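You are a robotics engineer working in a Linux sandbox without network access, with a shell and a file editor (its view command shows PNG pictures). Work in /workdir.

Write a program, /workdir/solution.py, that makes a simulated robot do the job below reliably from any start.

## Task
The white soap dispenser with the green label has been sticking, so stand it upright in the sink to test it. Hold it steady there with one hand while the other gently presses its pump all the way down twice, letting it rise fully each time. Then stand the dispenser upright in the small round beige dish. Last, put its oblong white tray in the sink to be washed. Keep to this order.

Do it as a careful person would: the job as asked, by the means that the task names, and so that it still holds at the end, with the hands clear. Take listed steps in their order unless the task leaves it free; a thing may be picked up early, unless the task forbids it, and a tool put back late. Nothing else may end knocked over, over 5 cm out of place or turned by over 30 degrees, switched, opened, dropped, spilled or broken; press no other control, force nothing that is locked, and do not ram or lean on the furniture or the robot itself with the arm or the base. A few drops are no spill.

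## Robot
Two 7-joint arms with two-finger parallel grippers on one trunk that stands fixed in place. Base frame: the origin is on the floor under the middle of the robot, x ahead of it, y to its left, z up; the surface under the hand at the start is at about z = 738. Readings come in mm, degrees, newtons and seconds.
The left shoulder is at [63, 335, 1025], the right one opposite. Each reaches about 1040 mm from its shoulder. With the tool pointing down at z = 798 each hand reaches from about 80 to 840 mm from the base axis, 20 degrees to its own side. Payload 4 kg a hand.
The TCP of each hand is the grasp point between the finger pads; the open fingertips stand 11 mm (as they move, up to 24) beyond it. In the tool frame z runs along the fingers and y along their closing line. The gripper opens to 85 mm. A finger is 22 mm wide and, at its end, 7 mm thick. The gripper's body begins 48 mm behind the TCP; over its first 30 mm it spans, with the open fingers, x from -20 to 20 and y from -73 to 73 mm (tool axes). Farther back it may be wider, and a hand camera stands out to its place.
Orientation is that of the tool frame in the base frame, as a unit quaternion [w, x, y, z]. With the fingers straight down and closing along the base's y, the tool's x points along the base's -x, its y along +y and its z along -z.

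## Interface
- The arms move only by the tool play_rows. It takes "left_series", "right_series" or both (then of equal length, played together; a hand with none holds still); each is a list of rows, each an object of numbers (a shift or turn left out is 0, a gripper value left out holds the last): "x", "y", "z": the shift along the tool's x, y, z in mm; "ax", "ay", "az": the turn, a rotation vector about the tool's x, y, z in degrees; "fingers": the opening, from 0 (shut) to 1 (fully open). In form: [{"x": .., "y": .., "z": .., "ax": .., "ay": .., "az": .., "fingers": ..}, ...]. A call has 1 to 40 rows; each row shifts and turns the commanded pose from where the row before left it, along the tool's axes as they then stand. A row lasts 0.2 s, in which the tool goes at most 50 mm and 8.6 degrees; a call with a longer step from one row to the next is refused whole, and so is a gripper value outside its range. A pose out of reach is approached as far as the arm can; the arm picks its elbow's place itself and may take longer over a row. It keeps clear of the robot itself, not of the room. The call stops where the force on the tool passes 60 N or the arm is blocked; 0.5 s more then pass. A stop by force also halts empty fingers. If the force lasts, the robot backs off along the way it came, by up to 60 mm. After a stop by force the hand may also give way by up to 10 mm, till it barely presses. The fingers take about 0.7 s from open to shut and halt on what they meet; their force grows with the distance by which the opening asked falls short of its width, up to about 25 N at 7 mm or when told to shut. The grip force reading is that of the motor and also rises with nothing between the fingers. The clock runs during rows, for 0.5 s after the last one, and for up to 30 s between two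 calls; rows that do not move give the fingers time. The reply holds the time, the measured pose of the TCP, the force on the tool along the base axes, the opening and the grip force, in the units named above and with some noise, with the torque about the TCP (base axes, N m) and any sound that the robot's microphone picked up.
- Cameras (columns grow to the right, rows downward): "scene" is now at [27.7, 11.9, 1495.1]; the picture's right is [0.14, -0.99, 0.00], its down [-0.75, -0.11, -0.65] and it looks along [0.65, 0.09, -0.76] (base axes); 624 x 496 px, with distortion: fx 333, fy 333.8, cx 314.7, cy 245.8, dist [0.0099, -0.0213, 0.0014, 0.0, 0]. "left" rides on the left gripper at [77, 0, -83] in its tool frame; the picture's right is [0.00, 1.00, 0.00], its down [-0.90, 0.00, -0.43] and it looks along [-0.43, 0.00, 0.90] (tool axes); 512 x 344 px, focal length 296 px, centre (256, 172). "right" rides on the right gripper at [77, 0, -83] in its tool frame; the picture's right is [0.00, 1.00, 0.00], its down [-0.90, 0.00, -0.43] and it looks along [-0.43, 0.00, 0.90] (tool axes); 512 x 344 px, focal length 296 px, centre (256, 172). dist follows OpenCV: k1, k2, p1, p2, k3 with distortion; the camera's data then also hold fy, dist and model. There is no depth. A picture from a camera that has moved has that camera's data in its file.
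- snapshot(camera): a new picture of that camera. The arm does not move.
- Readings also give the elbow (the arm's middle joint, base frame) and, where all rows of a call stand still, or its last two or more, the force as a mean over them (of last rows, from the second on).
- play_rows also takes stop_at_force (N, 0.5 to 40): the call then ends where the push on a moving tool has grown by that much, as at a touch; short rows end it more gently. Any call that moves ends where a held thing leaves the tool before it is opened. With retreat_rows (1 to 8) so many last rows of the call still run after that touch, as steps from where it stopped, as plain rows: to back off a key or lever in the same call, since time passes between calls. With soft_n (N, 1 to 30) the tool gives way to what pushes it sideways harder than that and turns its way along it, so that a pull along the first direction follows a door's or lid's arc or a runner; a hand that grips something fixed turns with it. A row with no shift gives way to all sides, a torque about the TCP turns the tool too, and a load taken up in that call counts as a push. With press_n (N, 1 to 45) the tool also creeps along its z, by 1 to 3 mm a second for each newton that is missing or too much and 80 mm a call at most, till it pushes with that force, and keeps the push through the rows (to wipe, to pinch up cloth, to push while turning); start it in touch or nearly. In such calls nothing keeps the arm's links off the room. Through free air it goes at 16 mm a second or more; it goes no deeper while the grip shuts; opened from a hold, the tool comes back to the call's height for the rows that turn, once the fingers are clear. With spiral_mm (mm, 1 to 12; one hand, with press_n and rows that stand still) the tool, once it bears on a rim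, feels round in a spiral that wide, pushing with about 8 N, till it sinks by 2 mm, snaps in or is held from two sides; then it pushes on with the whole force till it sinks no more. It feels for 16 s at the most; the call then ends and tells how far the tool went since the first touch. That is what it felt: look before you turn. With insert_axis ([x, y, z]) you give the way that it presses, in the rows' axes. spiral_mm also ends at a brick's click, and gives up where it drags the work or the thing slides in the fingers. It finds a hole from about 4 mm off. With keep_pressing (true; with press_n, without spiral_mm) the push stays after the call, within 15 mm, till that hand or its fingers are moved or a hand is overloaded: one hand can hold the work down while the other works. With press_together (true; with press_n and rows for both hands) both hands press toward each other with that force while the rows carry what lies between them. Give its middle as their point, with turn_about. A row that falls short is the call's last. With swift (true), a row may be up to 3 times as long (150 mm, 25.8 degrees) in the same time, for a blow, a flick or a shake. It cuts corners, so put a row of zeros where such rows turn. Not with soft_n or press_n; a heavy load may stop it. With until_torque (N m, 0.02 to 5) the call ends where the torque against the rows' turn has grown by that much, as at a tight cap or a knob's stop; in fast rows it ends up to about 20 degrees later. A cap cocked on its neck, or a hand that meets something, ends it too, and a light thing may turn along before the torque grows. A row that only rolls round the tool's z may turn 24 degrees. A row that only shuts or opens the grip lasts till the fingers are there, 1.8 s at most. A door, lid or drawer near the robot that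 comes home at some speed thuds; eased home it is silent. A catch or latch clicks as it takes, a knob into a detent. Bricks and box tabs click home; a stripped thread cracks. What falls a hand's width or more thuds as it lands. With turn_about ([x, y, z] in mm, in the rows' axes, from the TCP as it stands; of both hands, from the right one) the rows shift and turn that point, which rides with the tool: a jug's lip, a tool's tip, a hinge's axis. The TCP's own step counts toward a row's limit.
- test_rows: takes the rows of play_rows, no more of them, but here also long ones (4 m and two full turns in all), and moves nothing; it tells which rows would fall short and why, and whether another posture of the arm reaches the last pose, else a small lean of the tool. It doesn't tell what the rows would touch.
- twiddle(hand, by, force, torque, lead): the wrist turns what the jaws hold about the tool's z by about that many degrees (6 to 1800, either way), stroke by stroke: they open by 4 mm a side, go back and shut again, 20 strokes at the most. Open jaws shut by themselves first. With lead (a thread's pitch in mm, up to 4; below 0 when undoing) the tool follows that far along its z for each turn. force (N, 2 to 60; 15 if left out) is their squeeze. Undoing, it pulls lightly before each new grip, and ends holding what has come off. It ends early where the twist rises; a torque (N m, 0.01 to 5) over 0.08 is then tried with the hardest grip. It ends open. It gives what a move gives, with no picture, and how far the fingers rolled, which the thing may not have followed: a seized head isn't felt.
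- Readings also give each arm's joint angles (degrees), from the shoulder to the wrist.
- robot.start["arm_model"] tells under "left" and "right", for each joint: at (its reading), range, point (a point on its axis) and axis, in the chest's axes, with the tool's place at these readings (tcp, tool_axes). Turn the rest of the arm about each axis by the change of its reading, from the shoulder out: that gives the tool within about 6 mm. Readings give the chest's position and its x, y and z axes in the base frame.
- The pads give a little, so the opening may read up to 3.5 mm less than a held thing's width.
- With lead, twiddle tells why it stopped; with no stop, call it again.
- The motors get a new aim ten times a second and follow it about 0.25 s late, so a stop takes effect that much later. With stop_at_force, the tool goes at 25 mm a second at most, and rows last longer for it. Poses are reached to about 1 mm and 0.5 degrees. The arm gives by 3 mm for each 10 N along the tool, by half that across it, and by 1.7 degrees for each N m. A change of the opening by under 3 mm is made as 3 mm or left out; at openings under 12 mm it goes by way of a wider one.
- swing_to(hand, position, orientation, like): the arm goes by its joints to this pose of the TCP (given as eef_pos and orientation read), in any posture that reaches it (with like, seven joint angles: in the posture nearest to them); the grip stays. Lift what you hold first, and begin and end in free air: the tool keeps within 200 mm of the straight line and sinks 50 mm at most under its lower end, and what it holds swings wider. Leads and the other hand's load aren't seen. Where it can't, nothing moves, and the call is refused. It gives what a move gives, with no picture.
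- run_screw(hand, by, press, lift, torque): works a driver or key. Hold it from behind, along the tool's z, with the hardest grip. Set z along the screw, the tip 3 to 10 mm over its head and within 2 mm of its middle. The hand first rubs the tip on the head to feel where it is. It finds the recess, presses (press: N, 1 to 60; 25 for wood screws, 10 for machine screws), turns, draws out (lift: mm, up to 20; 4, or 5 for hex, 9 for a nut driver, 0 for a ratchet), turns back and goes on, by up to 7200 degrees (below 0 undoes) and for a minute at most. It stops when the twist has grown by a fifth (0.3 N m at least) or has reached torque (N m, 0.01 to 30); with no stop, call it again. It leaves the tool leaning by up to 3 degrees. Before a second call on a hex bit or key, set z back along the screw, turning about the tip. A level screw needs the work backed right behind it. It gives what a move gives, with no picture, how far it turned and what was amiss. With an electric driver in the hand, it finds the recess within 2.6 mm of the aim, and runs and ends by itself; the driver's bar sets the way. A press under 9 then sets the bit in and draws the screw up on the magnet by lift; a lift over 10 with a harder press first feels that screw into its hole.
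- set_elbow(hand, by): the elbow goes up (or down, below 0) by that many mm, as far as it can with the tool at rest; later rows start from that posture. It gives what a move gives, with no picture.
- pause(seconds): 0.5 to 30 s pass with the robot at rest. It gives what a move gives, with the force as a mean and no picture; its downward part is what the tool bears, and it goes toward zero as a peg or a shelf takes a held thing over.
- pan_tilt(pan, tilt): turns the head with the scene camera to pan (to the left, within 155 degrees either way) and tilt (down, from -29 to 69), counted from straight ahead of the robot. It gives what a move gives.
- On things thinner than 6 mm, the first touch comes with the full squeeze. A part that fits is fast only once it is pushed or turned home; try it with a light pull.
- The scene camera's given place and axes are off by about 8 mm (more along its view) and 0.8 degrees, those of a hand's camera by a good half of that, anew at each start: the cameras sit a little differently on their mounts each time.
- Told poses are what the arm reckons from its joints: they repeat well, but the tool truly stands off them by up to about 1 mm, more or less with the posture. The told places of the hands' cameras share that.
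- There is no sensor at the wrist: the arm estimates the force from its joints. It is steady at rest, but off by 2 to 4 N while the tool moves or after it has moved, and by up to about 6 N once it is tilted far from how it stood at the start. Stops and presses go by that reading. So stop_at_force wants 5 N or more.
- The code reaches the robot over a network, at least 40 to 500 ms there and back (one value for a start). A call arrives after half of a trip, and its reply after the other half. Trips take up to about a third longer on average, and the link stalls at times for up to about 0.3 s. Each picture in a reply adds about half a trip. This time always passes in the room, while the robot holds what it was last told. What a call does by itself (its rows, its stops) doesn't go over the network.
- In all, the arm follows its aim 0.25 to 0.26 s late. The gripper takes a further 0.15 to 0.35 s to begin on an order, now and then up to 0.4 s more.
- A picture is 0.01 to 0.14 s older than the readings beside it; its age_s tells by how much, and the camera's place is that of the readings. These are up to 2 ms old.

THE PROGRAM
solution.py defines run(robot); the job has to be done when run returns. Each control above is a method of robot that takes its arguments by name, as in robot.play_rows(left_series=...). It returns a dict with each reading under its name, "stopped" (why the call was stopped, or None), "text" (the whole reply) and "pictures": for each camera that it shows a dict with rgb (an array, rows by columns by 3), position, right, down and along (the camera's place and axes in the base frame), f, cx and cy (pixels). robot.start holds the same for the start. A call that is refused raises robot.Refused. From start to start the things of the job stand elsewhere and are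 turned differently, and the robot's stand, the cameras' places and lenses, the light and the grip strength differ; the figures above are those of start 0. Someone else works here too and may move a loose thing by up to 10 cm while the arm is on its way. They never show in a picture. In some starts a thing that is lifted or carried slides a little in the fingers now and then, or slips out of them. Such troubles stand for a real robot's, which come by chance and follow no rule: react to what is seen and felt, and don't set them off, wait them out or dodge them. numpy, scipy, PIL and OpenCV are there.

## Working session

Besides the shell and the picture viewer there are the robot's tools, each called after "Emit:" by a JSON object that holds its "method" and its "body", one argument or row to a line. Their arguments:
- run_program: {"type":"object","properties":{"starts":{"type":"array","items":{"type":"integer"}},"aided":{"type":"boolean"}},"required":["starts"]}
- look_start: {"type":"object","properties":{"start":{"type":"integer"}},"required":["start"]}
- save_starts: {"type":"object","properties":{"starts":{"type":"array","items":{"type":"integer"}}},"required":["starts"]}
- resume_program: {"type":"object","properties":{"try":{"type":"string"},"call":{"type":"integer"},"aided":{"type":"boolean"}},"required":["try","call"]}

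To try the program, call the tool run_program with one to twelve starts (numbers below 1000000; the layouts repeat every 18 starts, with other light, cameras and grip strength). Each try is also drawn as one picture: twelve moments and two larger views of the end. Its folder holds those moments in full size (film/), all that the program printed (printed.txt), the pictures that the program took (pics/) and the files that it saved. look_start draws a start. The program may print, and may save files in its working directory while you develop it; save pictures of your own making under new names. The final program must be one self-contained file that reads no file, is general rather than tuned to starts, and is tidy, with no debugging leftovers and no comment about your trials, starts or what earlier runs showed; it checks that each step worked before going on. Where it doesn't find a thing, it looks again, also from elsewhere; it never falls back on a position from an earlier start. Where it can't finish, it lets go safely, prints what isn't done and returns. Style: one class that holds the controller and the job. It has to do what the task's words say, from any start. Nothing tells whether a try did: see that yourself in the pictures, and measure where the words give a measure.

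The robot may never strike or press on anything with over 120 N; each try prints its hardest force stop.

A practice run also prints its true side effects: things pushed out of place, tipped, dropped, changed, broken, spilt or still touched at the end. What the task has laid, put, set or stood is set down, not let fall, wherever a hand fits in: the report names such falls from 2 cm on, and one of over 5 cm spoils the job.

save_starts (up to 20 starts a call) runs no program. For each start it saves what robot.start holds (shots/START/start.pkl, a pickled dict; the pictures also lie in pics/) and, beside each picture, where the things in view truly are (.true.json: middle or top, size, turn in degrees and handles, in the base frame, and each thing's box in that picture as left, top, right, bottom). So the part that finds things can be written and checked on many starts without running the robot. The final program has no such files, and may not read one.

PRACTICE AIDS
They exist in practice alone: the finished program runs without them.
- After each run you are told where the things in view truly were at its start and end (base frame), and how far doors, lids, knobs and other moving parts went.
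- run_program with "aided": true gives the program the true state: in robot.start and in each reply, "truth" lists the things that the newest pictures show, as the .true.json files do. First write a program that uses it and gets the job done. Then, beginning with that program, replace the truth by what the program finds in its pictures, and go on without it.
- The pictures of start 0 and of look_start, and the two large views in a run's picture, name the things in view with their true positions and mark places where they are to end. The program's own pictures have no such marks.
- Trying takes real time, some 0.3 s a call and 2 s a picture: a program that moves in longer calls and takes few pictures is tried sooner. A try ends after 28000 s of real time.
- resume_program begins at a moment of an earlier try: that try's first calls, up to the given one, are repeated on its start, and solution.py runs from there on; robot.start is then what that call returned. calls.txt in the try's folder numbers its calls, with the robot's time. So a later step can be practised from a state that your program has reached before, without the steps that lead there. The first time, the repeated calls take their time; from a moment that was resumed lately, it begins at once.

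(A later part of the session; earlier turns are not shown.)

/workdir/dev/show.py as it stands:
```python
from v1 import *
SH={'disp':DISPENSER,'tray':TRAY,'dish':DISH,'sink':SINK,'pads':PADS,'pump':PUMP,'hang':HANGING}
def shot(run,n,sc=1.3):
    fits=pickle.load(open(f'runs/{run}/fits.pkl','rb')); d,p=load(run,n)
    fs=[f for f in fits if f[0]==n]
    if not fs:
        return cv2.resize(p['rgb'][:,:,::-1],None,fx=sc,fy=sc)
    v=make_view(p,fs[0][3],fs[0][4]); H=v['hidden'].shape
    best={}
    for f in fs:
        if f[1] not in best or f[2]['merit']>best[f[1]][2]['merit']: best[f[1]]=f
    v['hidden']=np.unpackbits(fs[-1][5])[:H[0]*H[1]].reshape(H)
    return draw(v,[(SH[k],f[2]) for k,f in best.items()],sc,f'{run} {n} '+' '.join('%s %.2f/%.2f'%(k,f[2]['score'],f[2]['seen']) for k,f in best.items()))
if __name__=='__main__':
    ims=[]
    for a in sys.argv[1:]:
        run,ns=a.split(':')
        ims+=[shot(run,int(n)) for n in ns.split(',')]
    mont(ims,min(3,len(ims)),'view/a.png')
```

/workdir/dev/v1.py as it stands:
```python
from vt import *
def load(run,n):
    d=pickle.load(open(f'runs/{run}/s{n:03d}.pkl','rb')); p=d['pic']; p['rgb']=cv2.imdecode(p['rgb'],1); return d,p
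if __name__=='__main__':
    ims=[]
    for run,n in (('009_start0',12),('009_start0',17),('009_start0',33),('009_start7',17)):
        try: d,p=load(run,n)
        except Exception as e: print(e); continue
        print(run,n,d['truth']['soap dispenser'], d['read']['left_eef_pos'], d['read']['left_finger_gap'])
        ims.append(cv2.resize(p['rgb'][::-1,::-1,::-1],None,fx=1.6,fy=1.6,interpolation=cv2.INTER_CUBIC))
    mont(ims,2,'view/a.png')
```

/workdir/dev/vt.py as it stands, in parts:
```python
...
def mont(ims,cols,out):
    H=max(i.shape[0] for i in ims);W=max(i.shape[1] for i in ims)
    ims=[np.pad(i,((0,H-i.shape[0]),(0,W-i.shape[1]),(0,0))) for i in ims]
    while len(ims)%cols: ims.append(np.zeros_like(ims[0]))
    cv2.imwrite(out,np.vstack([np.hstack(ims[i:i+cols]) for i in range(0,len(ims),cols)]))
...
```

Emit:
{"method": "run_program", "body": {
  "starts": [227,234,235,236,237,238,239,240,241,242,243,244]
}}

```text
start 227: the program ran to its end; ended at 235 s after 123 calls; force stops 0; side effects: none; picture: runs/041_start227/film.png
truly, at the start (base frame, mm): soap dispenser middle [800.0, 75.0, 991.0], turned -90.0 degrees; kitchen sink top [562.0, -160.0, 738.0], turned 0.0 degrees; soap dispenser pump middle [800.0, 85.0, 1081.0], slid to -0.0 (shut 0.0, open 13.0); spoon dish middle [505.0, 543.0, 929.0], turned 69.0 degrees; soap tray middle [800.0, 30.0, 928.0], turned 0.0 degrees; faucet spout middle [733.0, -289.0, 1228.0], turned to 60.0 degrees (shut 0.0, open 60.0)
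truly, at the end (base frame, mm): soap dispenser middle [505.0, 545.0, 990.0], turned -19.0 degrees; kitchen sink top [562.0, -160.0, 738.0], turned 0.0 degrees; soap dispenser pump middle [496.0, 548.0, 1079.0], slid to -0.0 (shut 0.0, open 13.0); spoon dish middle [505.0, 543.0, 929.0], turned 68.0 degrees; soap tray middle [574.0, -17.0, 747.0], turned 0.0 degrees; faucet spout middle [733.0, -289.0, 1228.0], turned to 60.0 degrees (shut 0.0, open 60.0); dish brush middle [745.0, 376.0, 1039.0], turned -135.0 degrees
truly, parts that move: soap dispenser pump slides from 0 (shut) to 13 (open) mm: -0 at the start, -0 to 13 on the way, -0 at the end; faucet spout turns from 0 (shut) to 60 (open) degrees: 60 at the start, 60 to 60 on the way, 60 at the end; faucet lever turns from 0 (shut) to 45 (open) degrees: 0 at the start, 0 to 0 on the way, 0 at the end; sink window left crank turns from 0 (shut) to 720 (open) degrees: 0 at the start, 0 to 0 on the way, 0 at the end; left tip-out tray turns from 0 (shut) to 40 (open) degrees: -0 at the start, -0 to -0 on the way, -0 at the end; right tip-out tray turns from 0 (shut) to 40 (open) degrees: -0 at the start, -0 to -0 on the way, -0 at the end
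123 The job is done.

start 234: the program ran to its end; ended at 236 s after 114 calls; force stops 0; side effects: none; picture: runs/041_start234/film.png
truly, at the start (base frame, mm): soap dispenser middle [750.0, 75.0, 991.0], turned -90.0 degrees; kitchen sink top [512.0, -160.0, 738.0], turned 0.0 degrees; soap dispenser pump middle [750.0, 85.0, 1081.0], slid to -0.0 (shut 0.0, open 13.0); spoon dish middle [421.0, 497.0, 929.0], turned -145.0 degrees; soap tray middle [750.0, 30.0, 928.0], turned 0.0 degrees; faucet spout middle [683.0, -289.0, 1228.0], turned to 60.0 degrees (shut 0.0, open 60.0)
truly, at the end (base frame, mm): soap dispenser middle [422.0, 498.0, 990.0], turned -12.0 degrees; kitchen sink top [512.0, -160.0, 738.0], turned 0.0 degrees; soap dispenser pump middle [412.0, 500.0, 1079.0], slid to -0.0 (shut 0.0, open 13.0); spoon dish middle [421.0, 497.0, 929.0], turned -145.0 degrees; soap tray middle [517.0, -22.0, 747.0], turned -1.0 degrees; faucet spout middle [683.0, -289.0, 1228.0], turned to 60.0 degrees (shut 0.0, open 60.0); dish brush middle [695.0, 376.0, 1039.0], turned -135.0 degrees; faucet lever middle [740.0, -283.0, 998.0], turned to 0.0 degrees (shut 0.0, open 45.0); pothos cutting middle [825.0, 141.0, 1340.0], turned 0.0 degrees; sink stopper middle [750.0, 205.0, 933.0], turned 0.0 degrees
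truly, parts that move: soap dispenser pump slides from 0 (shut) to 13 (open) mm: -0 at the start, -0 to 13 on the way, -0 at the end; faucet spout turns from 0 (shut) to 60 (open) degrees: 60 at the start, 60 to 60 on the way, 60 at the end; faucet lever turns from 0 (shut) to 45 (open) degrees: 0 at the start, 0 to 0 on the way, 0 at the end; sink window left crank turns from 0 (shut) to 720 (open) degrees: 0 at the start, 0 to 0 on the way, 0 at the end; left tip-out tray turns from 0 (shut) to 40 (open) degrees: -0 at the start, -0 to -0 on the way, -0 at the end; right tip-out tray turns from 0 (shut) to 40 (open) degrees: -0 at the start, -0 to -0 on the way, -0 at the end
114 The job is done.

start 235: the program ran to its end; ended at 219 s after 117 calls; force stops 0; side effects: none; picture: runs/041_start235/film.png
truly, at the start (base frame, mm): soap dispenser middle [800.0, 75.0, 991.0], turned -90.0 degrees; kitchen sink top [562.0, -160.0, 738.0], turned 0.0 degrees; soap dispenser pump middle [800.0, 85.0, 1081.0], slid to -0.0 (shut 0.0, open 13.0); spoon dish middle [401.0, 488.0, 929.0], turned -82.0 degrees; soap tray middle [800.0, 30.0, 928.0], turned 0.0 degrees; faucet spout middle [733.0, -289.0, 1228.0], turned to 60.0 degrees (shut 0.0, open 60.0)
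truly, at the end (base frame, mm): soap dispenser middle [401.0, 490.0, 990.0], turned -10.0 degrees; kitchen sink top [562.0, -160.0, 738.0], turned 0.0 degrees; soap dispenser pump middle [392.0, 492.0, 1079.0], slid to -0.0 (shut 0.0, open 13.0); spoon dish middle [401.0, 488.0, 929.0], turned -82.0 degrees; soap tray middle [580.0, -12.0, 747.0], turned -1.0 degrees; faucet spout middle [733.0, -289.0, 1228.0], turned to 60.0 degrees (shut 0.0, open 60.0); dish brush middle [745.0, 376.0, 1039.0], turned -135.0 degrees
truly, parts that move: soap dispenser pump slides from 0 (shut) to 13 (open) mm: -0 at the start, -0 to 13 on the way, -0 at the end; faucet spout turns from 0 (shut) to 60 (open) degrees: 60 at the start, 60 to 60 on the way, 60 at the end; faucet lever turns from 0 (shut) to 45 (open) degrees: 0 at the start, 0 to 0 on the way, 0 at the end; sink window left crank turns from 0 (shut) to 720 (open) degrees: 0 at the start, 0 to 0 on the way, 0 at the end; left tip-out tray turns from 0 (shut) to 40 (open) degrees: -0 at the start, -0 to -0 on the way, -0 at the end; right tip-out tray turns from 0 (shut) to 40 (open) degrees: -0 at the start, -0 to -0 on the way, -0 at the end
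117 The job is done.

start 236: the program ran to its end; ended at 225 s after 115 calls; force stops 0; side effects: none; picture: runs/041_start236/film.png
truly, at the start (base frame, mm): soap dispenser middle [736.0, 29.0, 991.0], turned -80.0 degrees; kitchen sink top [512.0, -160.0, 738.0], turned 0.0 degrees; soap dispenser pump middle [734.0, 39.0, 1081.0], slid to -0.0 (shut 0.0, open 13.0); spoon dish middle [323.0, 481.0, 929.0], turned -109.0 degrees; soap tray middle [744.0, -15.0, 928.0], turned 10.0 degrees; faucet spout middle [683.0, -289.0, 1228.0], turned to 60.0 degrees (shut 0.0, open 60.0)
truly, at the end (base frame, mm): soap dispenser middle [323.0, 481.0, 990.0], turned 10.0 degrees; kitchen sink top [512.0, -160.0, 738.0], turned 0.0 degrees; soap dispenser pump middle [314.0, 479.0, 1079.0], slid to -0.0 (shut 0.0, open 13.0); spoon dish middle [323.0, 481.0, 929.0], turned -109.0 degrees; soap tray middle [510.0, -3.0, 747.0], turned 0.0 degrees; faucet spout middle [683.0, -289.0, 1228.0], turned to 60.0 degrees (shut 0.0, open 60.0); dish brush middle [695.0, 376.0, 1039.0], turned -135.0 degrees; faucet lever middle [740.0, -283.0, 998.0], turned to 0.0 degrees (shut 0.0, open 45.0); pothos cutting middle [825.0, 141.0, 1340.0], turned 0.0 degrees; sink stopper middle [750.0, 205.0, 933.0], turned 0.0 degrees
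truly, parts that move: soap dispenser pump slides from 0 (shut) to 13 (open) mm: -0 at the start, -0 to 13 on the way, -0 at the end; faucet spout turns from 0 (shut) to 60 (open) degrees: 60 at the start, 60 to 60 on the way, 60 at the end; faucet lever turns from 0 (shut) to 45 (open) degrees: 0 at the start, 0 to 0 on the way, 0 at the end; sink window left crank turns from 0 (shut) to 720 (open) degrees: 0 at the start, 0 to 0 on the way, 0 at the end; left tip-out tray turns from 0 (shut) to 40 (open) degrees: -0 at the start, -0 to -0 on the way, -0 at the end; right tip-out tray turns from 0 (shut) to 40 (open) degrees: -0 at the start, -0 to -0 on the way, -0 at the end
115 The job is done.

start 237: the program ran to its end; ended at 235 s after 122 calls; force stops 0; side effects: none; picture: runs/041_start237/film.png
truly, at the start (base frame, mm): soap dispenser middle [800.0, 75.0, 991.0], turned -90.0 degrees; kitchen sink top [562.0, -160.0, 738.0], turned 0.0 degrees; soap dispenser pump middle [800.0, 85.0, 1081.0], slid to -0.0 (shut 0.0, open 13.0); spoon dish middle [351.0, 421.0, 929.0], turned -82.0 degrees; soap tray middle [800.0, 30.0, 928.0], turned 0.0 degrees; faucet spout middle [733.0, -289.0, 1228.0], turned to 60.0 degrees (shut 0.0, open 60.0)
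truly, at the end (base frame, mm): soap dispenser middle [349.0, 424.0, 990.0], turned -4.0 degrees; kitchen sink top [562.0, -160.0, 738.0], turned 0.0 degrees; soap dispenser pump middle [340.0, 424.0, 1079.0], slid to -0.0 (shut 0.0, open 13.0); spoon dish middle [351.0, 421.0, 929.0], turned -82.0 degrees; soap tray middle [570.0, 8.0, 747.0], turned 0.0 degrees; faucet spout middle [733.0, -289.0, 1228.0], turned to 60.0 degrees (shut 0.0, open 60.0); dish brush middle [745.0, 376.0, 1039.0], turned -135.0 degrees
truly, parts that move: soap dispenser pump slides from 0 (shut) to 13 (open) mm: -0 at the start, -0 to 13 on the way, -0 at the end; faucet spout turns from 0 (shut) to 60 (open) degrees: 60 at the start, 60 to 60 on the way, 60 at the end; faucet lever turns from 0 (shut) to 45 (open) degrees: 0 at the start, 0 to 0 on the way, 0 at the end; sink window left crank turns from 0 (shut) to 720 (open) degrees: 0 at the start, 0 to 0 on the way, 0 at the end; left tip-out tray turns from 0 (shut) to 40 (open) degrees: -0 at the start, -0 to -0 on the way, -0 at the end; right tip-out tray turns from 0 (shut) to 40 (open) degrees: -0 at the start, -0 to -0 on the way, -0 at the end
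122 The job is done.

start 238: the program ran to its end; ended at 240 s after 116 calls; force stops 0; side effects: none; picture: runs/041_start238/film.png
truly, at the start (base frame, mm): soap dispenser middle [743.0, -65.0, 991.0], turned 102.0 degrees; kitchen sink top [512.0, -160.0, 738.0], turned 0.0 degrees; soap dispenser pump middle [745.0, -75.0, 1081.0], slid to -0.0 (shut 0.0, open 13.0); spoon dish middle [466.0, 431.0, 929.0], turned -78.0 degrees; soap tray middle [734.0, -21.0, 928.0], turned -168.0 degrees; faucet spout middle [683.0, -289.0, 1228.0], turned to 60.0 degrees (shut 0.0, open 60.0)
truly, at the end (base frame, mm): soap dispenser middle [466.0, 432.0, 990.0], turned 169.0 degrees; kitchen sink top [512.0, -160.0, 738.0], turned 0.0 degrees; soap dispenser pump middle [476.0, 430.0, 1079.0], slid to -0.0 (shut 0.0, open 13.0); spoon dish middle [466.0, 431.0, 929.0], turned -78.0 degrees; soap tray middle [507.0, -3.0, 747.0], turned -180.0 degrees; faucet spout middle [683.0, -289.0, 1228.0], turned to 60.0 degrees (shut 0.0, open 60.0); dish brush middle [695.0, 376.0, 1039.0], turned -135.0 degrees; faucet lever middle [740.0, -283.0, 998.0], turned to 0.0 degrees (shut 0.0, open 45.0); pothos cutting middle [825.0, 141.0, 1340.0], turned 0.0 degrees; sink stopper middle [750.0, 205.0, 933.0], turned 0.0 degrees
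truly, parts that move: soap dispenser pump slides from 0 (shut) to 13 (open) mm: -0 at the start, -0 to 13 on the way, -0 at the end; faucet spout turns from 0 (shut) to 60 (open) degrees: 60 at the start, 60 to 60 on the way, 60 at the end; faucet lever turns from 0 (shut) to 45 (open) degrees: 0 at the start, 0 to 0 on the way, 0 at the end; sink window left crank turns from 0 (shut) to 720 (open) degrees: 0 at the start, 0 to 0 on the way, 0 at the end; left tip-out tray turns from 0 (shut) to 40 (open) degrees: -0 at the start, -0 to -0 on the way, -0 at the end; right tip-out tray turns from 0 (shut) to 40 (open) degrees: -0 at the start, -0 to -0 on the way, -0 at the end
116 The job is done.

start 239: the program ran to its end; ended at 327 s after 166 calls; force stops 0; side effects: none; picture: runs/041_start239/film.png
truly, at the start (base frame, mm): soap dispenser middle [800.0, 75.0, 991.0], turned -90.0 degrees; kitchen sink top [562.0, -160.0, 738.0], turned 0.0 degrees; soap dispenser pump middle [800.0, 85.0, 1081.0], slid to -0.0 (shut 0.0, open 13.0); spoon dish middle [400.0, 428.0, 929.0], turned -171.0 degrees; soap tray middle [800.0, 30.0, 928.0], turned 0.0 degrees; faucet spout middle [733.0, -289.0, 1228.0], turned to 60.0 degrees (shut 0.0, open 60.0)
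truly, at the end (base frame, mm): soap dispenser middle [665.0, -21.0, 807.0], turned -140.0 degrees; kitchen sink top [562.0, -160.0, 738.0], turned 0.0 degrees; soap dispenser pump middle [671.0, -13.0, 897.0], slid to -0.0 (shut 0.0, open 13.0); spoon dish middle [400.0, 428.0, 929.0], turned -171.0 degrees; soap tray middle [800.0, 30.0, 928.0], turned 0.0 degrees; sink stopper middle [800.0, 205.0, 933.0], turned 0.0 degrees; faucet lever middle [790.0, -283.0, 998.0], turned to 0.0 degrees (shut 0.0, open 45.0); faucet spout middle [733.0, -289.0, 1228.0], turned to 60.0 degrees (shut 0.0, open 60.0); left tip-out tray middle [297.0, 88.0, 747.0], turned to -0.0 degrees (shut 0.0, open 40.0); dish brush middle [745.0, 376.0, 1039.0], turned -135.0 degrees
truly, parts that move: soap dispenser pump slides from 0 (shut) to 13 (open) mm: -0 at the start, -0 to 13 on the way, -0 at the end; faucet spout turns from 0 (shut) to 60 (open) degrees: 60 at the start, 60 to 60 on the way, 60 at the end; faucet lever turns from 0 (shut) to 45 (open) degrees: 0 at the start, 0 to 0 on the way, 0 at the end; sink window left crank turns from 0 (shut) to 720 (open) degrees: 0 at the start, 0 to 0 on the way, 0 at the end; left tip-out tray turns from 0 (shut) to 40 (open) degrees: -0 at the start, -0 to -0 on the way, -0 at the end; right tip-out tray turns from 0 (shut) to 40 (open) degrees: -0 at the start, -0 to -0 on the way, -0 at the end
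97 Trying to stand the dispenser in the dish: the dish is not under the dispenser.
104 Trying to stand the dispenser in the dish: the dish is not under the dispenser.
111 Trying to stand the dispenser in the dish: the dish is not under the dispenser.
118 Trying to stand the dispenser in the dish: the dish is not under the dispenser.
125 Trying to stand the dispenser in the dish: the dish is not under the dispenser.
132 Trying to stand the dispenser in the dish: the dish is not under the dispenser.
139 Trying to stand the dispenser in the dish: the dish is not under the dispenser.
146 Trying to stand the dispenser in the dish: the dish is not under the dispenser.
153 Trying to stand the dispenser in the dish: the dish is not under the dispenser.
160 Trying to stand the dispenser in the dish: the dish is not under the dispenser.
166 Not done: stand the dispenser in the dish; put the tray in the sink; take the left hand clear.

start 240: the program ran to its end; ended at 445 s after 199 calls; force stops 0; side effects: dish brush was pushed out of place; picture: runs/041_start240/film.png
truly, at the start (base frame, mm): soap dispenser middle [800.0, 75.0, 991.0], turned -90.0 degrees; kitchen sink top [562.0, -160.0, 738.0], turned 0.0 degrees; soap dispenser pump middle [800.0, 85.0, 1081.0], slid to -0.0 (shut 0.0, open 13.0); spoon dish middle [502.0, 617.0, 929.0], turned -103.0 degrees; soap tray middle [800.0, 30.0, 928.0], turned 0.0 degrees; faucet spout middle [733.0, -289.0, 1228.0], turned to 60.0 degrees (shut 0.0, open 60.0)
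truly, at the end (base frame, mm): soap dispenser middle [505.0, 619.0, 990.0], turned -28.0 degrees; kitchen sink top [562.0, -160.0, 738.0], turned 0.0 degrees; soap dispenser pump middle [496.0, 623.0, 1079.0], slid to -0.0 (shut 0.0, open 13.0); spoon dish middle [502.0, 617.0, 929.0], turned -103.0 degrees; soap tray middle [587.0, -8.0, 747.0], turned -1.0 degrees; faucet spout middle [733.0, -289.0, 1228.0], turned to 60.0 degrees (shut 0.0, open 60.0); dish brush middle [739.0, 383.0, 1036.0], turned -77.0 degrees
truly, parts that move: soap dispenser pump slides from 0 (shut) to 13 (open) mm: -0 at the start, -0 to 13 on the way, -0 at the end; faucet spout turns from 0 (shut) to 60 (open) degrees: 60 at the start, 60 to 60 on the way, 60 at the end; faucet lever turns from 0 (shut) to 45 (open) degrees: 0 at the start, 0 to 0 on the way, 0 at the end; sink window left crank turns from 0 (shut) to 720 (open) degrees: 0 at the start, 0 to 0 on the way, 0 at the end; left tip-out tray turns from 0 (shut) to 40 (open) degrees: -0 at the start, -0 to -0 on the way, -0 at the end; right tip-out tray turns from 0 (shut) to 40 (open) degrees: -0 at the start, -0 to -0 on the way, -0 at the end
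26 Trying to stand the dispenser in the sink: the dispenser slid down in the fingers.
40 Trying to stand the dispenser in the sink: the dispenser slid down in the fingers.
117 Trying to stand the dispenser in the dish: the dispenser slipped out of the fingers.
177 Trying to put the tray in the sink: the tray is no longer where it was seen.
199 The job is done.

start 241: the program ran to its end; ended at 256 s after 130 calls; force stops 0; side effects: none; picture: runs/041_start241/film.png
truly, at the start (base frame, mm): soap dispenser middle [735.0, -32.0, 991.0], turned 90.0 degrees; kitchen sink top [512.0, -160.0, 738.0], turned 0.0 degrees; soap dispenser pump middle [735.0, -42.0, 1081.0], slid to -0.0 (shut 0.0, open 13.0); spoon dish middle [422.0, 324.0, 929.0], turned -77.0 degrees; soap tray middle [735.0, 13.0, 928.0], turned -180.0 degrees; faucet spout middle [683.0, -289.0, 1228.0], turned to 60.0 degrees (shut 0.0, open 60.0); dish brush middle [695.0, 376.0, 1039.0], turned -135.0 degrees
truly, at the end (base frame, mm): soap dispenser middle [422.0, 324.0, 990.0], turned 166.0 degrees; kitchen sink top [512.0, -160.0, 738.0], turned 0.0 degrees; soap dispenser pump middle [432.0, 322.0, 1079.0], slid to -0.0 (shut 0.0, open 13.0); spoon dish middle [422.0, 324.0, 929.0], turned -77.0 degrees; soap tray middle [508.0, -44.0, 747.0], turned 180.0 degrees; faucet spout middle [683.0, -289.0, 1228.0], turned to 60.0 degrees (shut 0.0, open 60.0); dish brush middle [695.0, 376.0, 1039.0], turned -135.0 degrees; faucet lever middle [740.0, -283.0, 998.0], turned to 0.0 degrees (shut 0.0, open 45.0); pothos cutting middle [825.0, 141.0, 1340.0], turned 0.0 degrees; sink stopper middle [750.0, 205.0, 933.0], turned 0.0 degrees
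truly, parts that move: soap dispenser pump slides from 0 (shut) to 13 (open) mm: -0 at the start, -0 to 13 on the way, -0 at the end; faucet spout turns from 0 (shut) to 60 (open) degrees: 60 at the start, 60 to 60 on the way, 60 at the end; faucet lever turns from 0 (shut) to 45 (open) degrees: 0 at the start, 0 to 0 on the way, 0 at the end; sink window left crank turns from 0 (shut) to 720 (open) degrees: 0 at the start, 0 to 0 on the way, 0 at the end; left tip-out tray turns from 0 (shut) to 40 (open) degrees: -0 at the start, -0 to -0 on the way, -0 at the end; right tip-out tray turns from 0 (shut) to 40 (open) degrees: -0 at the start, -0 to -0 on the way, -0 at the end; drinking water lever turns from 0 (shut) to 60 (open) degrees: 0 at the start, 0 to 0 on the way, 0 at the end
26 Trying to stand the dispenser in the sink: the dispenser slid down in the fingers.
130 The job is done.

start 242: the program ran to its end; ended at 205 s after 119 calls; force stops 0; side effects: none; picture: runs/041_start242/film.png
truly, at the start (base frame, mm): soap dispenser middle [790.0, -89.0, 991.0], turned 85.0 degrees; kitchen sink top [562.0, -160.0, 738.0], turned 0.0 degrees; soap dispenser pump middle [789.0, -99.0, 1081.0], slid to -0.0 (shut 0.0, open 13.0); spoon dish middle [371.0, 371.0, 929.0], turned -78.0 degrees; soap tray middle [794.0, -44.0, 928.0], turned 175.0 degrees; faucet spout middle [733.0, -289.0, 1228.0], turned to 60.0 degrees (shut 0.0, open 60.0)
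truly, at the end (base frame, mm): soap dispenser middle [371.0, 370.0, 990.0], turned 168.0 degrees; kitchen sink top [562.0, -160.0, 738.0], turned 0.0 degrees; soap dispenser pump middle [381.0, 368.0, 1079.0], slid to -0.0 (shut 0.0, open 13.0); spoon dish middle [371.0, 371.0, 929.0], turned -78.0 degrees; soap tray middle [586.0, -8.0, 747.0], turned 179.0 degrees; faucet spout middle [733.0, -289.0, 1228.0], turned to 60.0 degrees (shut 0.0, open 60.0); dish brush middle [745.0, 376.0, 1039.0], turned -135.0 degrees
truly, parts that move: soap dispenser pump slides from 0 (shut) to 13 (open) mm: -0 at the start, -0 to 13 on the way, -0 at the end; faucet spout turns from 0 (shut) to 60 (open) degrees: 60 at the start, 60 to 60 on the way, 60 at the end; faucet lever turns from 0 (shut) to 45 (open) degrees: 0 at the start, 0 to 0 on the way, 0 at the end; drinking water lever turns from 0 (shut) to 60 (open) degrees: 0 at the start, 0 to 0 on the way, 0 at the end; left tip-out tray turns from 0 (shut) to 40 (open) degrees: -0 at the start, -0 to -0 on the way, -0 at the end; right tip-out tray turns from 0 (shut) to 40 (open) degrees: -0 at the start, -0 to -0 on the way, -0 at the end
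119 The job is done.

start 243: the program ran to its end; ended at 232 s after 117 calls; force stops 0; side effects: none; picture: runs/041_start243/film.png
truly, at the start (base frame, mm): soap dispenser middle [800.0, 75.0, 991.0], turned -90.0 degrees; kitchen sink top [562.0, -160.0, 738.0], turned 0.0 degrees; soap dispenser pump middle [800.0, 85.0, 1081.0], slid to -0.0 (shut 0.0, open 13.0); spoon dish middle [380.0, 500.0, 929.0], turned -147.0 degrees; soap tray middle [800.0, 30.0, 928.0], turned 0.0 degrees; faucet spout middle [733.0, -289.0, 1228.0], turned to 60.0 degrees (shut 0.0, open 60.0)
truly, at the end (base frame, mm): soap dispenser middle [381.0, 500.0, 990.0], turned -7.0 degrees; kitchen sink top [562.0, -160.0, 738.0], turned 0.0 degrees; soap dispenser pump middle [371.0, 502.0, 1079.0], slid to -0.0 (shut 0.0, open 13.0); spoon dish middle [380.0, 500.0, 929.0], turned -147.0 degrees; soap tray middle [567.0, -14.0, 747.0], turned -1.0 degrees; faucet spout middle [733.0, -289.0, 1228.0], turned to 60.0 degrees (shut 0.0, open 60.0); dish brush middle [745.0, 376.0, 1039.0], turned -135.0 degrees
truly, parts that move: soap dispenser pump slides from 0 (shut) to 13 (open) mm: -0 at the start, -0 to 13 on the way, -0 at the end; faucet spout turns from 0 (shut) to 60 (open) degrees: 60 at the start, 60 to 60 on the way, 60 at the end; faucet lever turns from 0 (shut) to 45 (open) degrees: 0 at the start, 0 to 0 on the way, 0 at the end; sink window left crank turns from 0 (shut) to 720 (open) degrees: 0 at the start, 0 to 0 on the way, 0 at the end; left tip-out tray turns from 0 (shut) to 40 (open) degrees: -0 at the start, -0 to -0 on the way, -0 at the end; right tip-out tray turns from 0 (shut) to 40 (open) degrees: -0 at the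 start, -0 to -0 on the way, -0 at the end
117 The job is done.

start 244: the program ran to its end; ended at 210 s after 122 calls; force stops 0; side effects: none; picture: runs/041_start244/film.png
truly, at the start (base frame, mm): soap dispenser middle [750.0, 75.0, 991.0], turned -90.0 degrees; kitchen sink top [512.0, -160.0, 738.0], turned 0.0 degrees; soap dispenser pump middle [750.0, 85.0, 1081.0], slid to -0.0 (shut 0.0, open 13.0); spoon dish middle [382.0, 451.0, 929.0], turned -47.0 degrees; soap tray middle [750.0, 30.0, 928.0], turned 0.0 degrees; faucet spout middle [683.0, -289.0, 1228.0], turned to 60.0 degrees (shut 0.0, open 60.0)
truly, at the end (base frame, mm): soap dispenser middle [383.0, 451.0, 990.0], turned -9.0 degrees; kitchen sink top [512.0, -160.0, 738.0], turned 0.0 degrees; soap dispenser pump middle [373.0, 453.0, 1079.0], slid to -0.0 (shut 0.0, open 13.0); spoon dish middle [382.0, 451.0, 929.0], turned -47.0 degrees; soap tray middle [511.0, -3.0, 747.0], turned 0.0 degrees; faucet spout middle [683.0, -289.0, 1228.0], turned to 60.0 degrees (shut 0.0, open 60.0); dish brush middle [695.0, 376.0, 1039.0], turned -135.0 degrees; faucet lever middle [740.0, -283.0, 998.0], turned to 0.0 degrees (shut 0.0, open 45.0); pothos cutting middle [825.0, 141.0, 1340.0], turned 0.0 degrees; sink stopper middle [750.0, 205.0, 933.0], turned 0.0 degrees
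truly, parts that move: soap dispenser pump slides from 0 (shut) to 13 (open) mm: -0 at the start, -0 to 13 on the way, -0 at the end; faucet spout turns from 0 (shut) to 60 (open) degrees: 60 at the start, 60 to 60 on the way, 60 at the end; faucet lever turns from 0 (shut) to 45 (open) degrees: 0 at the start, 0 to 0 on the way, 0 at the end; sink window left crank turns from 0 (shut) to 720 (open) degrees: 0 at the start, 0 to 0 on the way, 0 at the end; left tip-out tray turns from 0 (shut) to 40 (open) degrees: -0 at the start, -0 to -0 on the way, -0 at the end; right tip-out tray turns from 0 (shut) to 40 (open) degrees: -0 at the start, -0 to -0 on the way, -0 at the end
122 The job is done.
```

```bash
cd /workdir; awk '/^86 /,/^105 /' runs/041_start239/log.txt | cut -c1-130; echo; awk '/^11[3] /,/^160 /' runs/041_start240/log.txt | cut -c1-150; sed -i "s/ *'pump':PUMP,//" dev/show.py; sed -i "s/v=make_view(p,fs\[0\]\[3\],fs\[0\]\[4\]);/v=make_view(p,fs[0][3],fs[0][4]); v['rgb']=p['rgb'];/" dev/show.py; python3 dev/show.py 041_start239:94,97,104
```

```text
86 snap left
   SEE hang 86 [640.9, -63.2, 906.8] tilt 1 yaw 75 score 0.83 seen 0.33 
   SEE hang 86 [645.7, -68.2, 905.5] tilt 17 yaw 31 score 0.67 seen 0.35 
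87 play l 29 140.8 [432.6, 287.2, 1101.4] F [0.9, -1.0, -4.3] gap 30.0 q [49, 8, 9, 105, 44, 80, 68]  
88 snap left
   SEE hang 88 [428.3, 283.4, 1077.1] tilt 24 yaw 143 score 0.90 seen 0.37 
   SEE hang 88 [428.9, 284.4, 1076.7] tilt 25 yaw 142 score 0.84 seen 0.37 
   SEE dish 88 [399.3, 427.4, 914.9] tilt 0 yaw 0 score 0.87 seen 0.32 
89 play l 9 145.7 [400.2, 149.6, 1099.9] F [-1.0, -0.8, -6.3] gap 30.0 q [64, 10, 2, 103, 45, 81, 67]  
90 snap left
   SEE hang 90 [395.0, 147.9, 1076.0] tilt 23 yaw 116 score 0.91 seen 0.38 
   SEE hang 90 [396.6, 149.5, 1075.0] tilt 28 yaw 113 score 0.80 seen 0.39 
   SEE dish 90 [398.4, 428.0, 915.0] tilt 0 yaw 0 score 0.92 seen 0.77 
91 play l 9 150.2 [435.9, 287.7, 1099.1] F [-1.9, -1.6, -3.5] gap 30.0 q [51, 8, 11, 106, 44, 79, 69]  
92 snap left
   SEE hang 92 [431.1, 284.0, 1075.0] tilt 24 yaw 143 score 0.88 seen 0.38 
   SEE hang 92 [431.6, 285.0, 1074.6] tilt 25 yaw 144 score 0.83 seen 0.38 
   SEE dish 92 [399.1, 428.1, 914.9] tilt 0 yaw 0 score 0.85 seen 0.36 
93 play l 8 154.6 [398.3, 428.7, 1100.7] F [2.6, -1.4, -2.7] gap 30.0 q [44, 10, 17, 116, 54, 83, 53]  
94 snap left
   SEE hang 94 [396.8, 429.3, 1075.9] tilt 11 yaw 161 score 0.88 seen 0.38 
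   SEE hang 94 [397.2, 430.7, 1075.8] tilt 11 yaw 170 score 0.78 seen 0.37 
95 play l 4 158.7 [420.0, 439.9, 1100.1] F [-0.8, -0.9, -1.6] gap 30.0 q [45, 12, 22, 114, 55, 80, 56]  
96 play l 15 162.3 [420.2, 440.4, 1067.5] F [-0.1, 0.0, -0.8] gap 30.0 q [44, 15, 22, 117, 56, 75, 51]  14 (left hand): the force 
97 snap left
   SEE hang 97 [418.4, 441.3, 1042.6] tilt 11 yaw 164 score 0.85 seen 0.38 
   SEE hang 97 [419.0, 445.6, 1042.3] tilt 18 yaw 144 score 0.68 seen 0.40 
   SEE dish 97 [393.1, 422.1, 915.0] tilt 0 yaw 0 score 0.00 seen 0.00 
##### Trying to stand the dispenser in the dish: the dish is not under the dispenser.
98 play l 10 166.9 [436.0, 286.5, 1099.9] F [-1.1, -1.8, -5.3] gap 30.0 q [51, 8, 11, 106, 44, 79, 68]  
99 snap left
   SEE hang 99 [431.6, 283.1, 1076.0] tilt 24 yaw 140 score 0.90 seen 0.38 
   SEE hang 99 [432.5, 284.7, 1075.5] tilt 24 yaw 152 score 0.80 seen 0.37 
   SEE dish 99 [399.3, 428.0, 914.9] tilt 0 yaw 0 score 0.87 seen 0.37 
100 play l 8 171.6 [398.8, 429.4, 1099.6] F [1.7, -0.6, -5.5] gap 29.2 q [44, 10, 17, 116, 54, 82, 53]  
101 snap left
   SEE hang 101 [397.8, 429.7, 1074.0] tilt 14 yaw 158 score 0.88 seen 0.36 
   SEE hang 101 [397.7, 429.0, 1073.5] tilt 14 yaw 164 score 0.86 seen 0.36 
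102 play l 4 174.6 [417.7, 450.1, 1100.1] F [-0.5, 1.3, -4.9] gap 29.2 q [41, 10, 18, 115, 57, 79, 56]  
103 play l 15 178.1 [417.8, 449.8, 1067.7] F [0.3, 1.8, -2.2] gap 29.2 q [42, 14, 20, 119, 57, 74, 51]  14 (left hand): the force 
104 snap left
   SEE hang 104 [416.4, 449.8, 1041.8] tilt 14 yaw 162 score 0.84 seen 0.35 
   SEE hang 104 [416.4, 450.0, 1041.8] tilt 14 yaw 162 score 0.85 seen 0.35 
   SEE dish 104 [393.3, 422.0, 915.0] tilt 0 yaw 0 score 0.00 seen 0.00 
##### Trying to stand the dispenser in the dish: the dish is not under the dispenser.
105 play l 11 182.6 [436.5, 287.0, 1099.0] F [1.3, 0.5, -6.1] gap 29.2 q [49, 8, 9, 106, 44, 79, 68]  

113 play l 5 204.9 [664.5, -62.8, 857.5] F [1.7, 0.9, 0.5] gap 58.3 q [72, 64, 58, 106, 26, -39, 110]  
114 play l 1 206.6 [664.1, -63.7, 857.7] F [1.4, 0.5, 1.2] gap 30.2 q [72, 65, 58, 106, 25, -39, 111]  
115 play l 6 208.7 [664.5, -63.2, 908.1] F [3.1, 1.3, -3.4] gap 30.2 q [72, 57, 58, 106, 32, -35, 110]  
116 snap left
   SEE hang 116 [665.8, -64.3, 907.8] tilt 1 yaw 36 score 0.86 seen 0.39 
   SEE hang 116 [666.5, -65.3, 907.7] tilt 9 yaw 17 score 0.69 seen 0.38 
117 play l 36 218.3 [566.4, 378.8, 1100.4] F [0.5, -1.5, 1.5] gap 0.0 q [29, 6, 17, 110, 51, 41, 98]  31 (left hand): the held thing left the tool; th
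##### Trying to stand the dispenser in the dish: the dispenser slipped out of the fingers.
118 play l 1 220.5 [566.5, 378.9, 1100.5] F [1.0, -1.1, 1.0] gap 58.0 q [29, 6, 17, 110, 51, 41, 98]  
119 play l 6 222.7 [517.9, 344.1, 1155.4] F [2.1, -0.3, -0.5] gap 58.0 q [34, -2, 11, 107, 49, 56, 100]  
120 play l 8 225.3 [429.0, 130.2, 1209.9] F [2.0, 0.9, 0.2] gap 58.0 q [45, -2, 2, 86, 21, 74, 135]  
121 swin l 0 227.0 [429.7, 130.3, 1210.1] F [0.8, 0.6, 0.7] gap 58.0 q [45, -2, 2, 86, 21, 74, 135]  
122 play l 12 230.3 [474.6, 210.7, 1219.4] F [0.6, -0.9, 0.9] gap 58.0 q [34, 18, 13, 55, 12, 107, 93]  
123 snap left
   SEE disp 123 [729.6, 630.1, 916.9] tilt 0 yaw -118 score 0.63 seen 0.88 
   SEE hang 123 [674.9, 348.9, 940.7] tilt 91 yaw 98 score 0.96 seen 1.00 
124 play l 11 246.2 [430.0, 128.9, 1211.0] F [1.7, 1.5, 0.9] gap 58.0 q [42, -3, -1, 86, 21, 74, 136]  
125 swin l 0 247.8 [430.0, 130.2, 1209.9] F [-0.5, 0.1, 1.2] gap 58.0 q [42, -3, 0, 87, 21, 74, 136]  
126 play l 31 255.1 [674.3, 349.0, 990.4] F [-0.6, -0.6, 1.5] gap 58.0 q [8, 38, 11, 64, 1, 70, 169]  
127 snap left
   SEE hang 127 [674.6, 350.1, 940.0] tilt 91 yaw 97 score 0.92 seen 0.57 
128 play l 14 260.0 [674.6, 349.3, 940.8] F [0.7, -0.8, 2.0] gap 58.0 q [8, 40, 11, 70, 2, 62, 168]  
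129 play l 1 262.3 [674.6, 349.9, 942.3] F [1.3, -2.4, 3.1] gap 31.0 q [8, 40, 11, 70, 2, 62, 168]  
130 play l 4 264.0 [675.1, 349.0, 990.7] F [-2.5, 1.0, -2.7] gap 30.2 q [8, 38, 12, 64, 0, 69, 169]  
131 play l 7 266.3 [600.6, 281.8, 989.9] F [-0.6, 0.6, -1.9] gap 30.2 q [18, 29, 12, 80, 4, 64, 159]  
132 play l 8 268.9 [526.4, 216.0, 1050.7] F [0.7, 0.1, -1.2] gap 30.2 q [27, 20, 10, 83, 7, 72, 149]  
133 play l 14 272.7 [428.7, 129.2, 1209.7] F [1.2, -1.1, -3.6] gap 30.2 q [30, 16, 2, 57, -1, 107, 172]  
134 play l 1 273.9 [430.8, 129.9, 1210.6] F [1.5, -1.3, -2.2] gap 30.2 q [30, 17, 3, 56, -1, 107, 165]  
135 play l 1 275.2 [429.9, 130.3, 1209.5] F [1.2, 0.5, -2.6] gap 30.2 q [31, 16, 4, 57, -1, 107, 158]  
136 play l 1 276.4 [430.3, 130.5, 1210.0] F [0.0, -2.3, -1.8] gap 30.2 q [31, 16, 5, 57, -1, 106, 152]  
137 play l 25 282.3 [663.3, -63.0, 909.9] F [1.5, -1.0, -2.0] gap 30.2 q [61, 48, 37, 106, 15, -27, 139]  
138 snap left
   SEE hang 138 [666.5, -65.4, 907.6] tilt 11 yaw 23 score 0.61 seen 0.37 
   SEE hang 138 [664.6, -62.9, 906.9] tilt 21 yaw 51 score 0.91 seen 0.34 
139 play l 6 286.6 [699.1, -83.8, 909.4] F [2.2, 0.9, -3.0] gap 30.2 q [58, 50, 35, 97, 18, -22, 137]  
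140 play l 20 291.4 [699.5, -84.7, 859.2] F [1.6, 0.1, 0.2] gap 30.2 q [58, 57, 36, 97, 13, -27, 138]  20 (left hand): the force on the tool changed b
141 play l 1 293.0 [699.4, -83.8, 859.7] F [2.1, -0.2, 0.6] gap 42.5 q [58, 57, 36, 97, 13, -28, 138]  
142 play l 6 295.1 [663.7, -63.2, 856.5] F [2.3, -0.6, 0.3] gap 42.5 q [61, 55, 38, 106, 11, -34, 139]  
143 play l 1 296.6 [663.7, -63.4, 855.8] F [1.3, -0.3, -0.1] gap 58.3 q [61, 55, 38, 106, 11, -33, 139]  
144 play l 5 298.5 [628.3, -46.2, 877.8] F [2.8, 0.5, -0.9] gap 58.3 q [65, 51, 40, 114, 10, -36, 140]  
145 snap left
   SEE disp 145 [664.3, -63.7, 739.3] tilt 0 yaw 61 score 0.84 seen 0.76 
146 play l 6 301.8 [565.7, -15.9, 957.7] F [3.8, -0.7, 0.2] gap 58.3 q [73, 35, 46, 125, 13, -31, 144]  
147 snap left
   SEE disp 147 [665.1, -63.9, 738.9] tilt 0 yaw 52 score 0.88 seen 0.68 
148 play l 4 304.7 [611.4, -37.1, 911.1] F [2.8, 0.6, -0.4] gap 58.3 q [67, 45, 41, 117, 11, -34, 142]  
149 snap left
   SEE disp 149 [665.1, -63.9, 738.8] tilt 0 yaw 54 score 0.88 seen 0.69 
150 play l 2 307.4 [630.2, -46.9, 878.8] F [0.7, 0.9, 2.6] gap 58.3 q [65, 51, 40, 113, 10, -36, 141]  
151 snap left
   SEE disp 151 [664.0, -63.9, 739.2] tilt 0 yaw 61 score 0.81 seen 0.75 
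152 play l 5 310.6 [663.9, -63.5, 857.6] F [2.3, 1.3, 0.3] gap 58.3 q [61, 56, 38, 106, 11, -34, 139]  
153 play l 1 312.9 [663.7, -63.2, 857.1] F [2.3, 1.0, 0.8] gap 29.9 q [61, 56, 38, 106, 11, -34, 139]  
154 play l 6 315.0 [663.9, -63.8, 907.3] F [3.5, 1.5, -4.5] gap 29.9 q [61, 49, 38, 106, 16, -29, 138]  
155 snap left
   SEE hang 155 [664.1, -64.7, 907.7] tilt 1 yaw 61 score 0.92 seen 0.36 
   SEE hang 155 [665.9, -67.2, 907.4] tilt 13 yaw 23 score 0.65 seen 0.38 
156 play l 36 325.6 [543.0, 475.2, 1101.4] F [-0.7, 0.0, -1.1] gap 29.9 q [65, 14, 76, 107, 26, 37, 121]  
157 snap left
   SEE hang 157 [538.7, 469.6, 1096.5] tilt 7 yaw 95 score 0.60 seen 0.41 
   SEE hang 157 [540.9, 472.6, 1095.3] tilt 16 yaw 137 score 0.92 seen 0.38 
   SEE dish 157 [504.2, 616.0, 915.3] tilt 0 yaw 0 score 0.87 seen 0.59 
158 play l 8 330.8 [504.3, 616.2, 1100.2] F [1.0, -1.0, -2.0] gap 29.9 q [51, 33, 85, 112, 28, 23, 106]  
159 snap left
   SEE hang 159 [504.0, 614.4, 1093.3] tilt 1 yaw 155 score 0.91 seen 0.40 
   SEE hang 159 [505.7, 618.3, 1093.7] tilt 6 yaw 178 score 0.70 seen 0.39 
160 play l 1 334.4 [505.5, 619.7, 1100.0] F [0.6, -0.2, -1.1] gap 29.9 q [50, 33, 84, 112, 28, 23, 106]  
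```

```bash
cd /workdir; ls runs/041_start240/film; python3 - <<'E'
import sys; sys.path.insert(0,'dev')
from v1 import *
ims=[]
for n in (123,127,157):
    d,p=load('041_start240',n); ims.append(np.ascontiguousarray(p['rgb'][::-1,::-1,::-1]))
fs=sorted(glob.glob('runs/041_start240/film/*'))
for f in (fs[6],fs[7],fs[8]):
    i=cv2.imread(f); h,w=i.shape[:2]; ims.append(cv2.resize(i[int(.05*h):int(.55*h),:int(.6*w)],(512,344)))
mont(ims,3,'view/a.png')
E
```

```text
00_0s.png
01_22s.png
02_40s.png
03_65s.png
04_98s.png
05_126s.png
06_149s.png
07_186s.png
08_246s.png
09_307s.png
10_370s.png
11_445s.png
```

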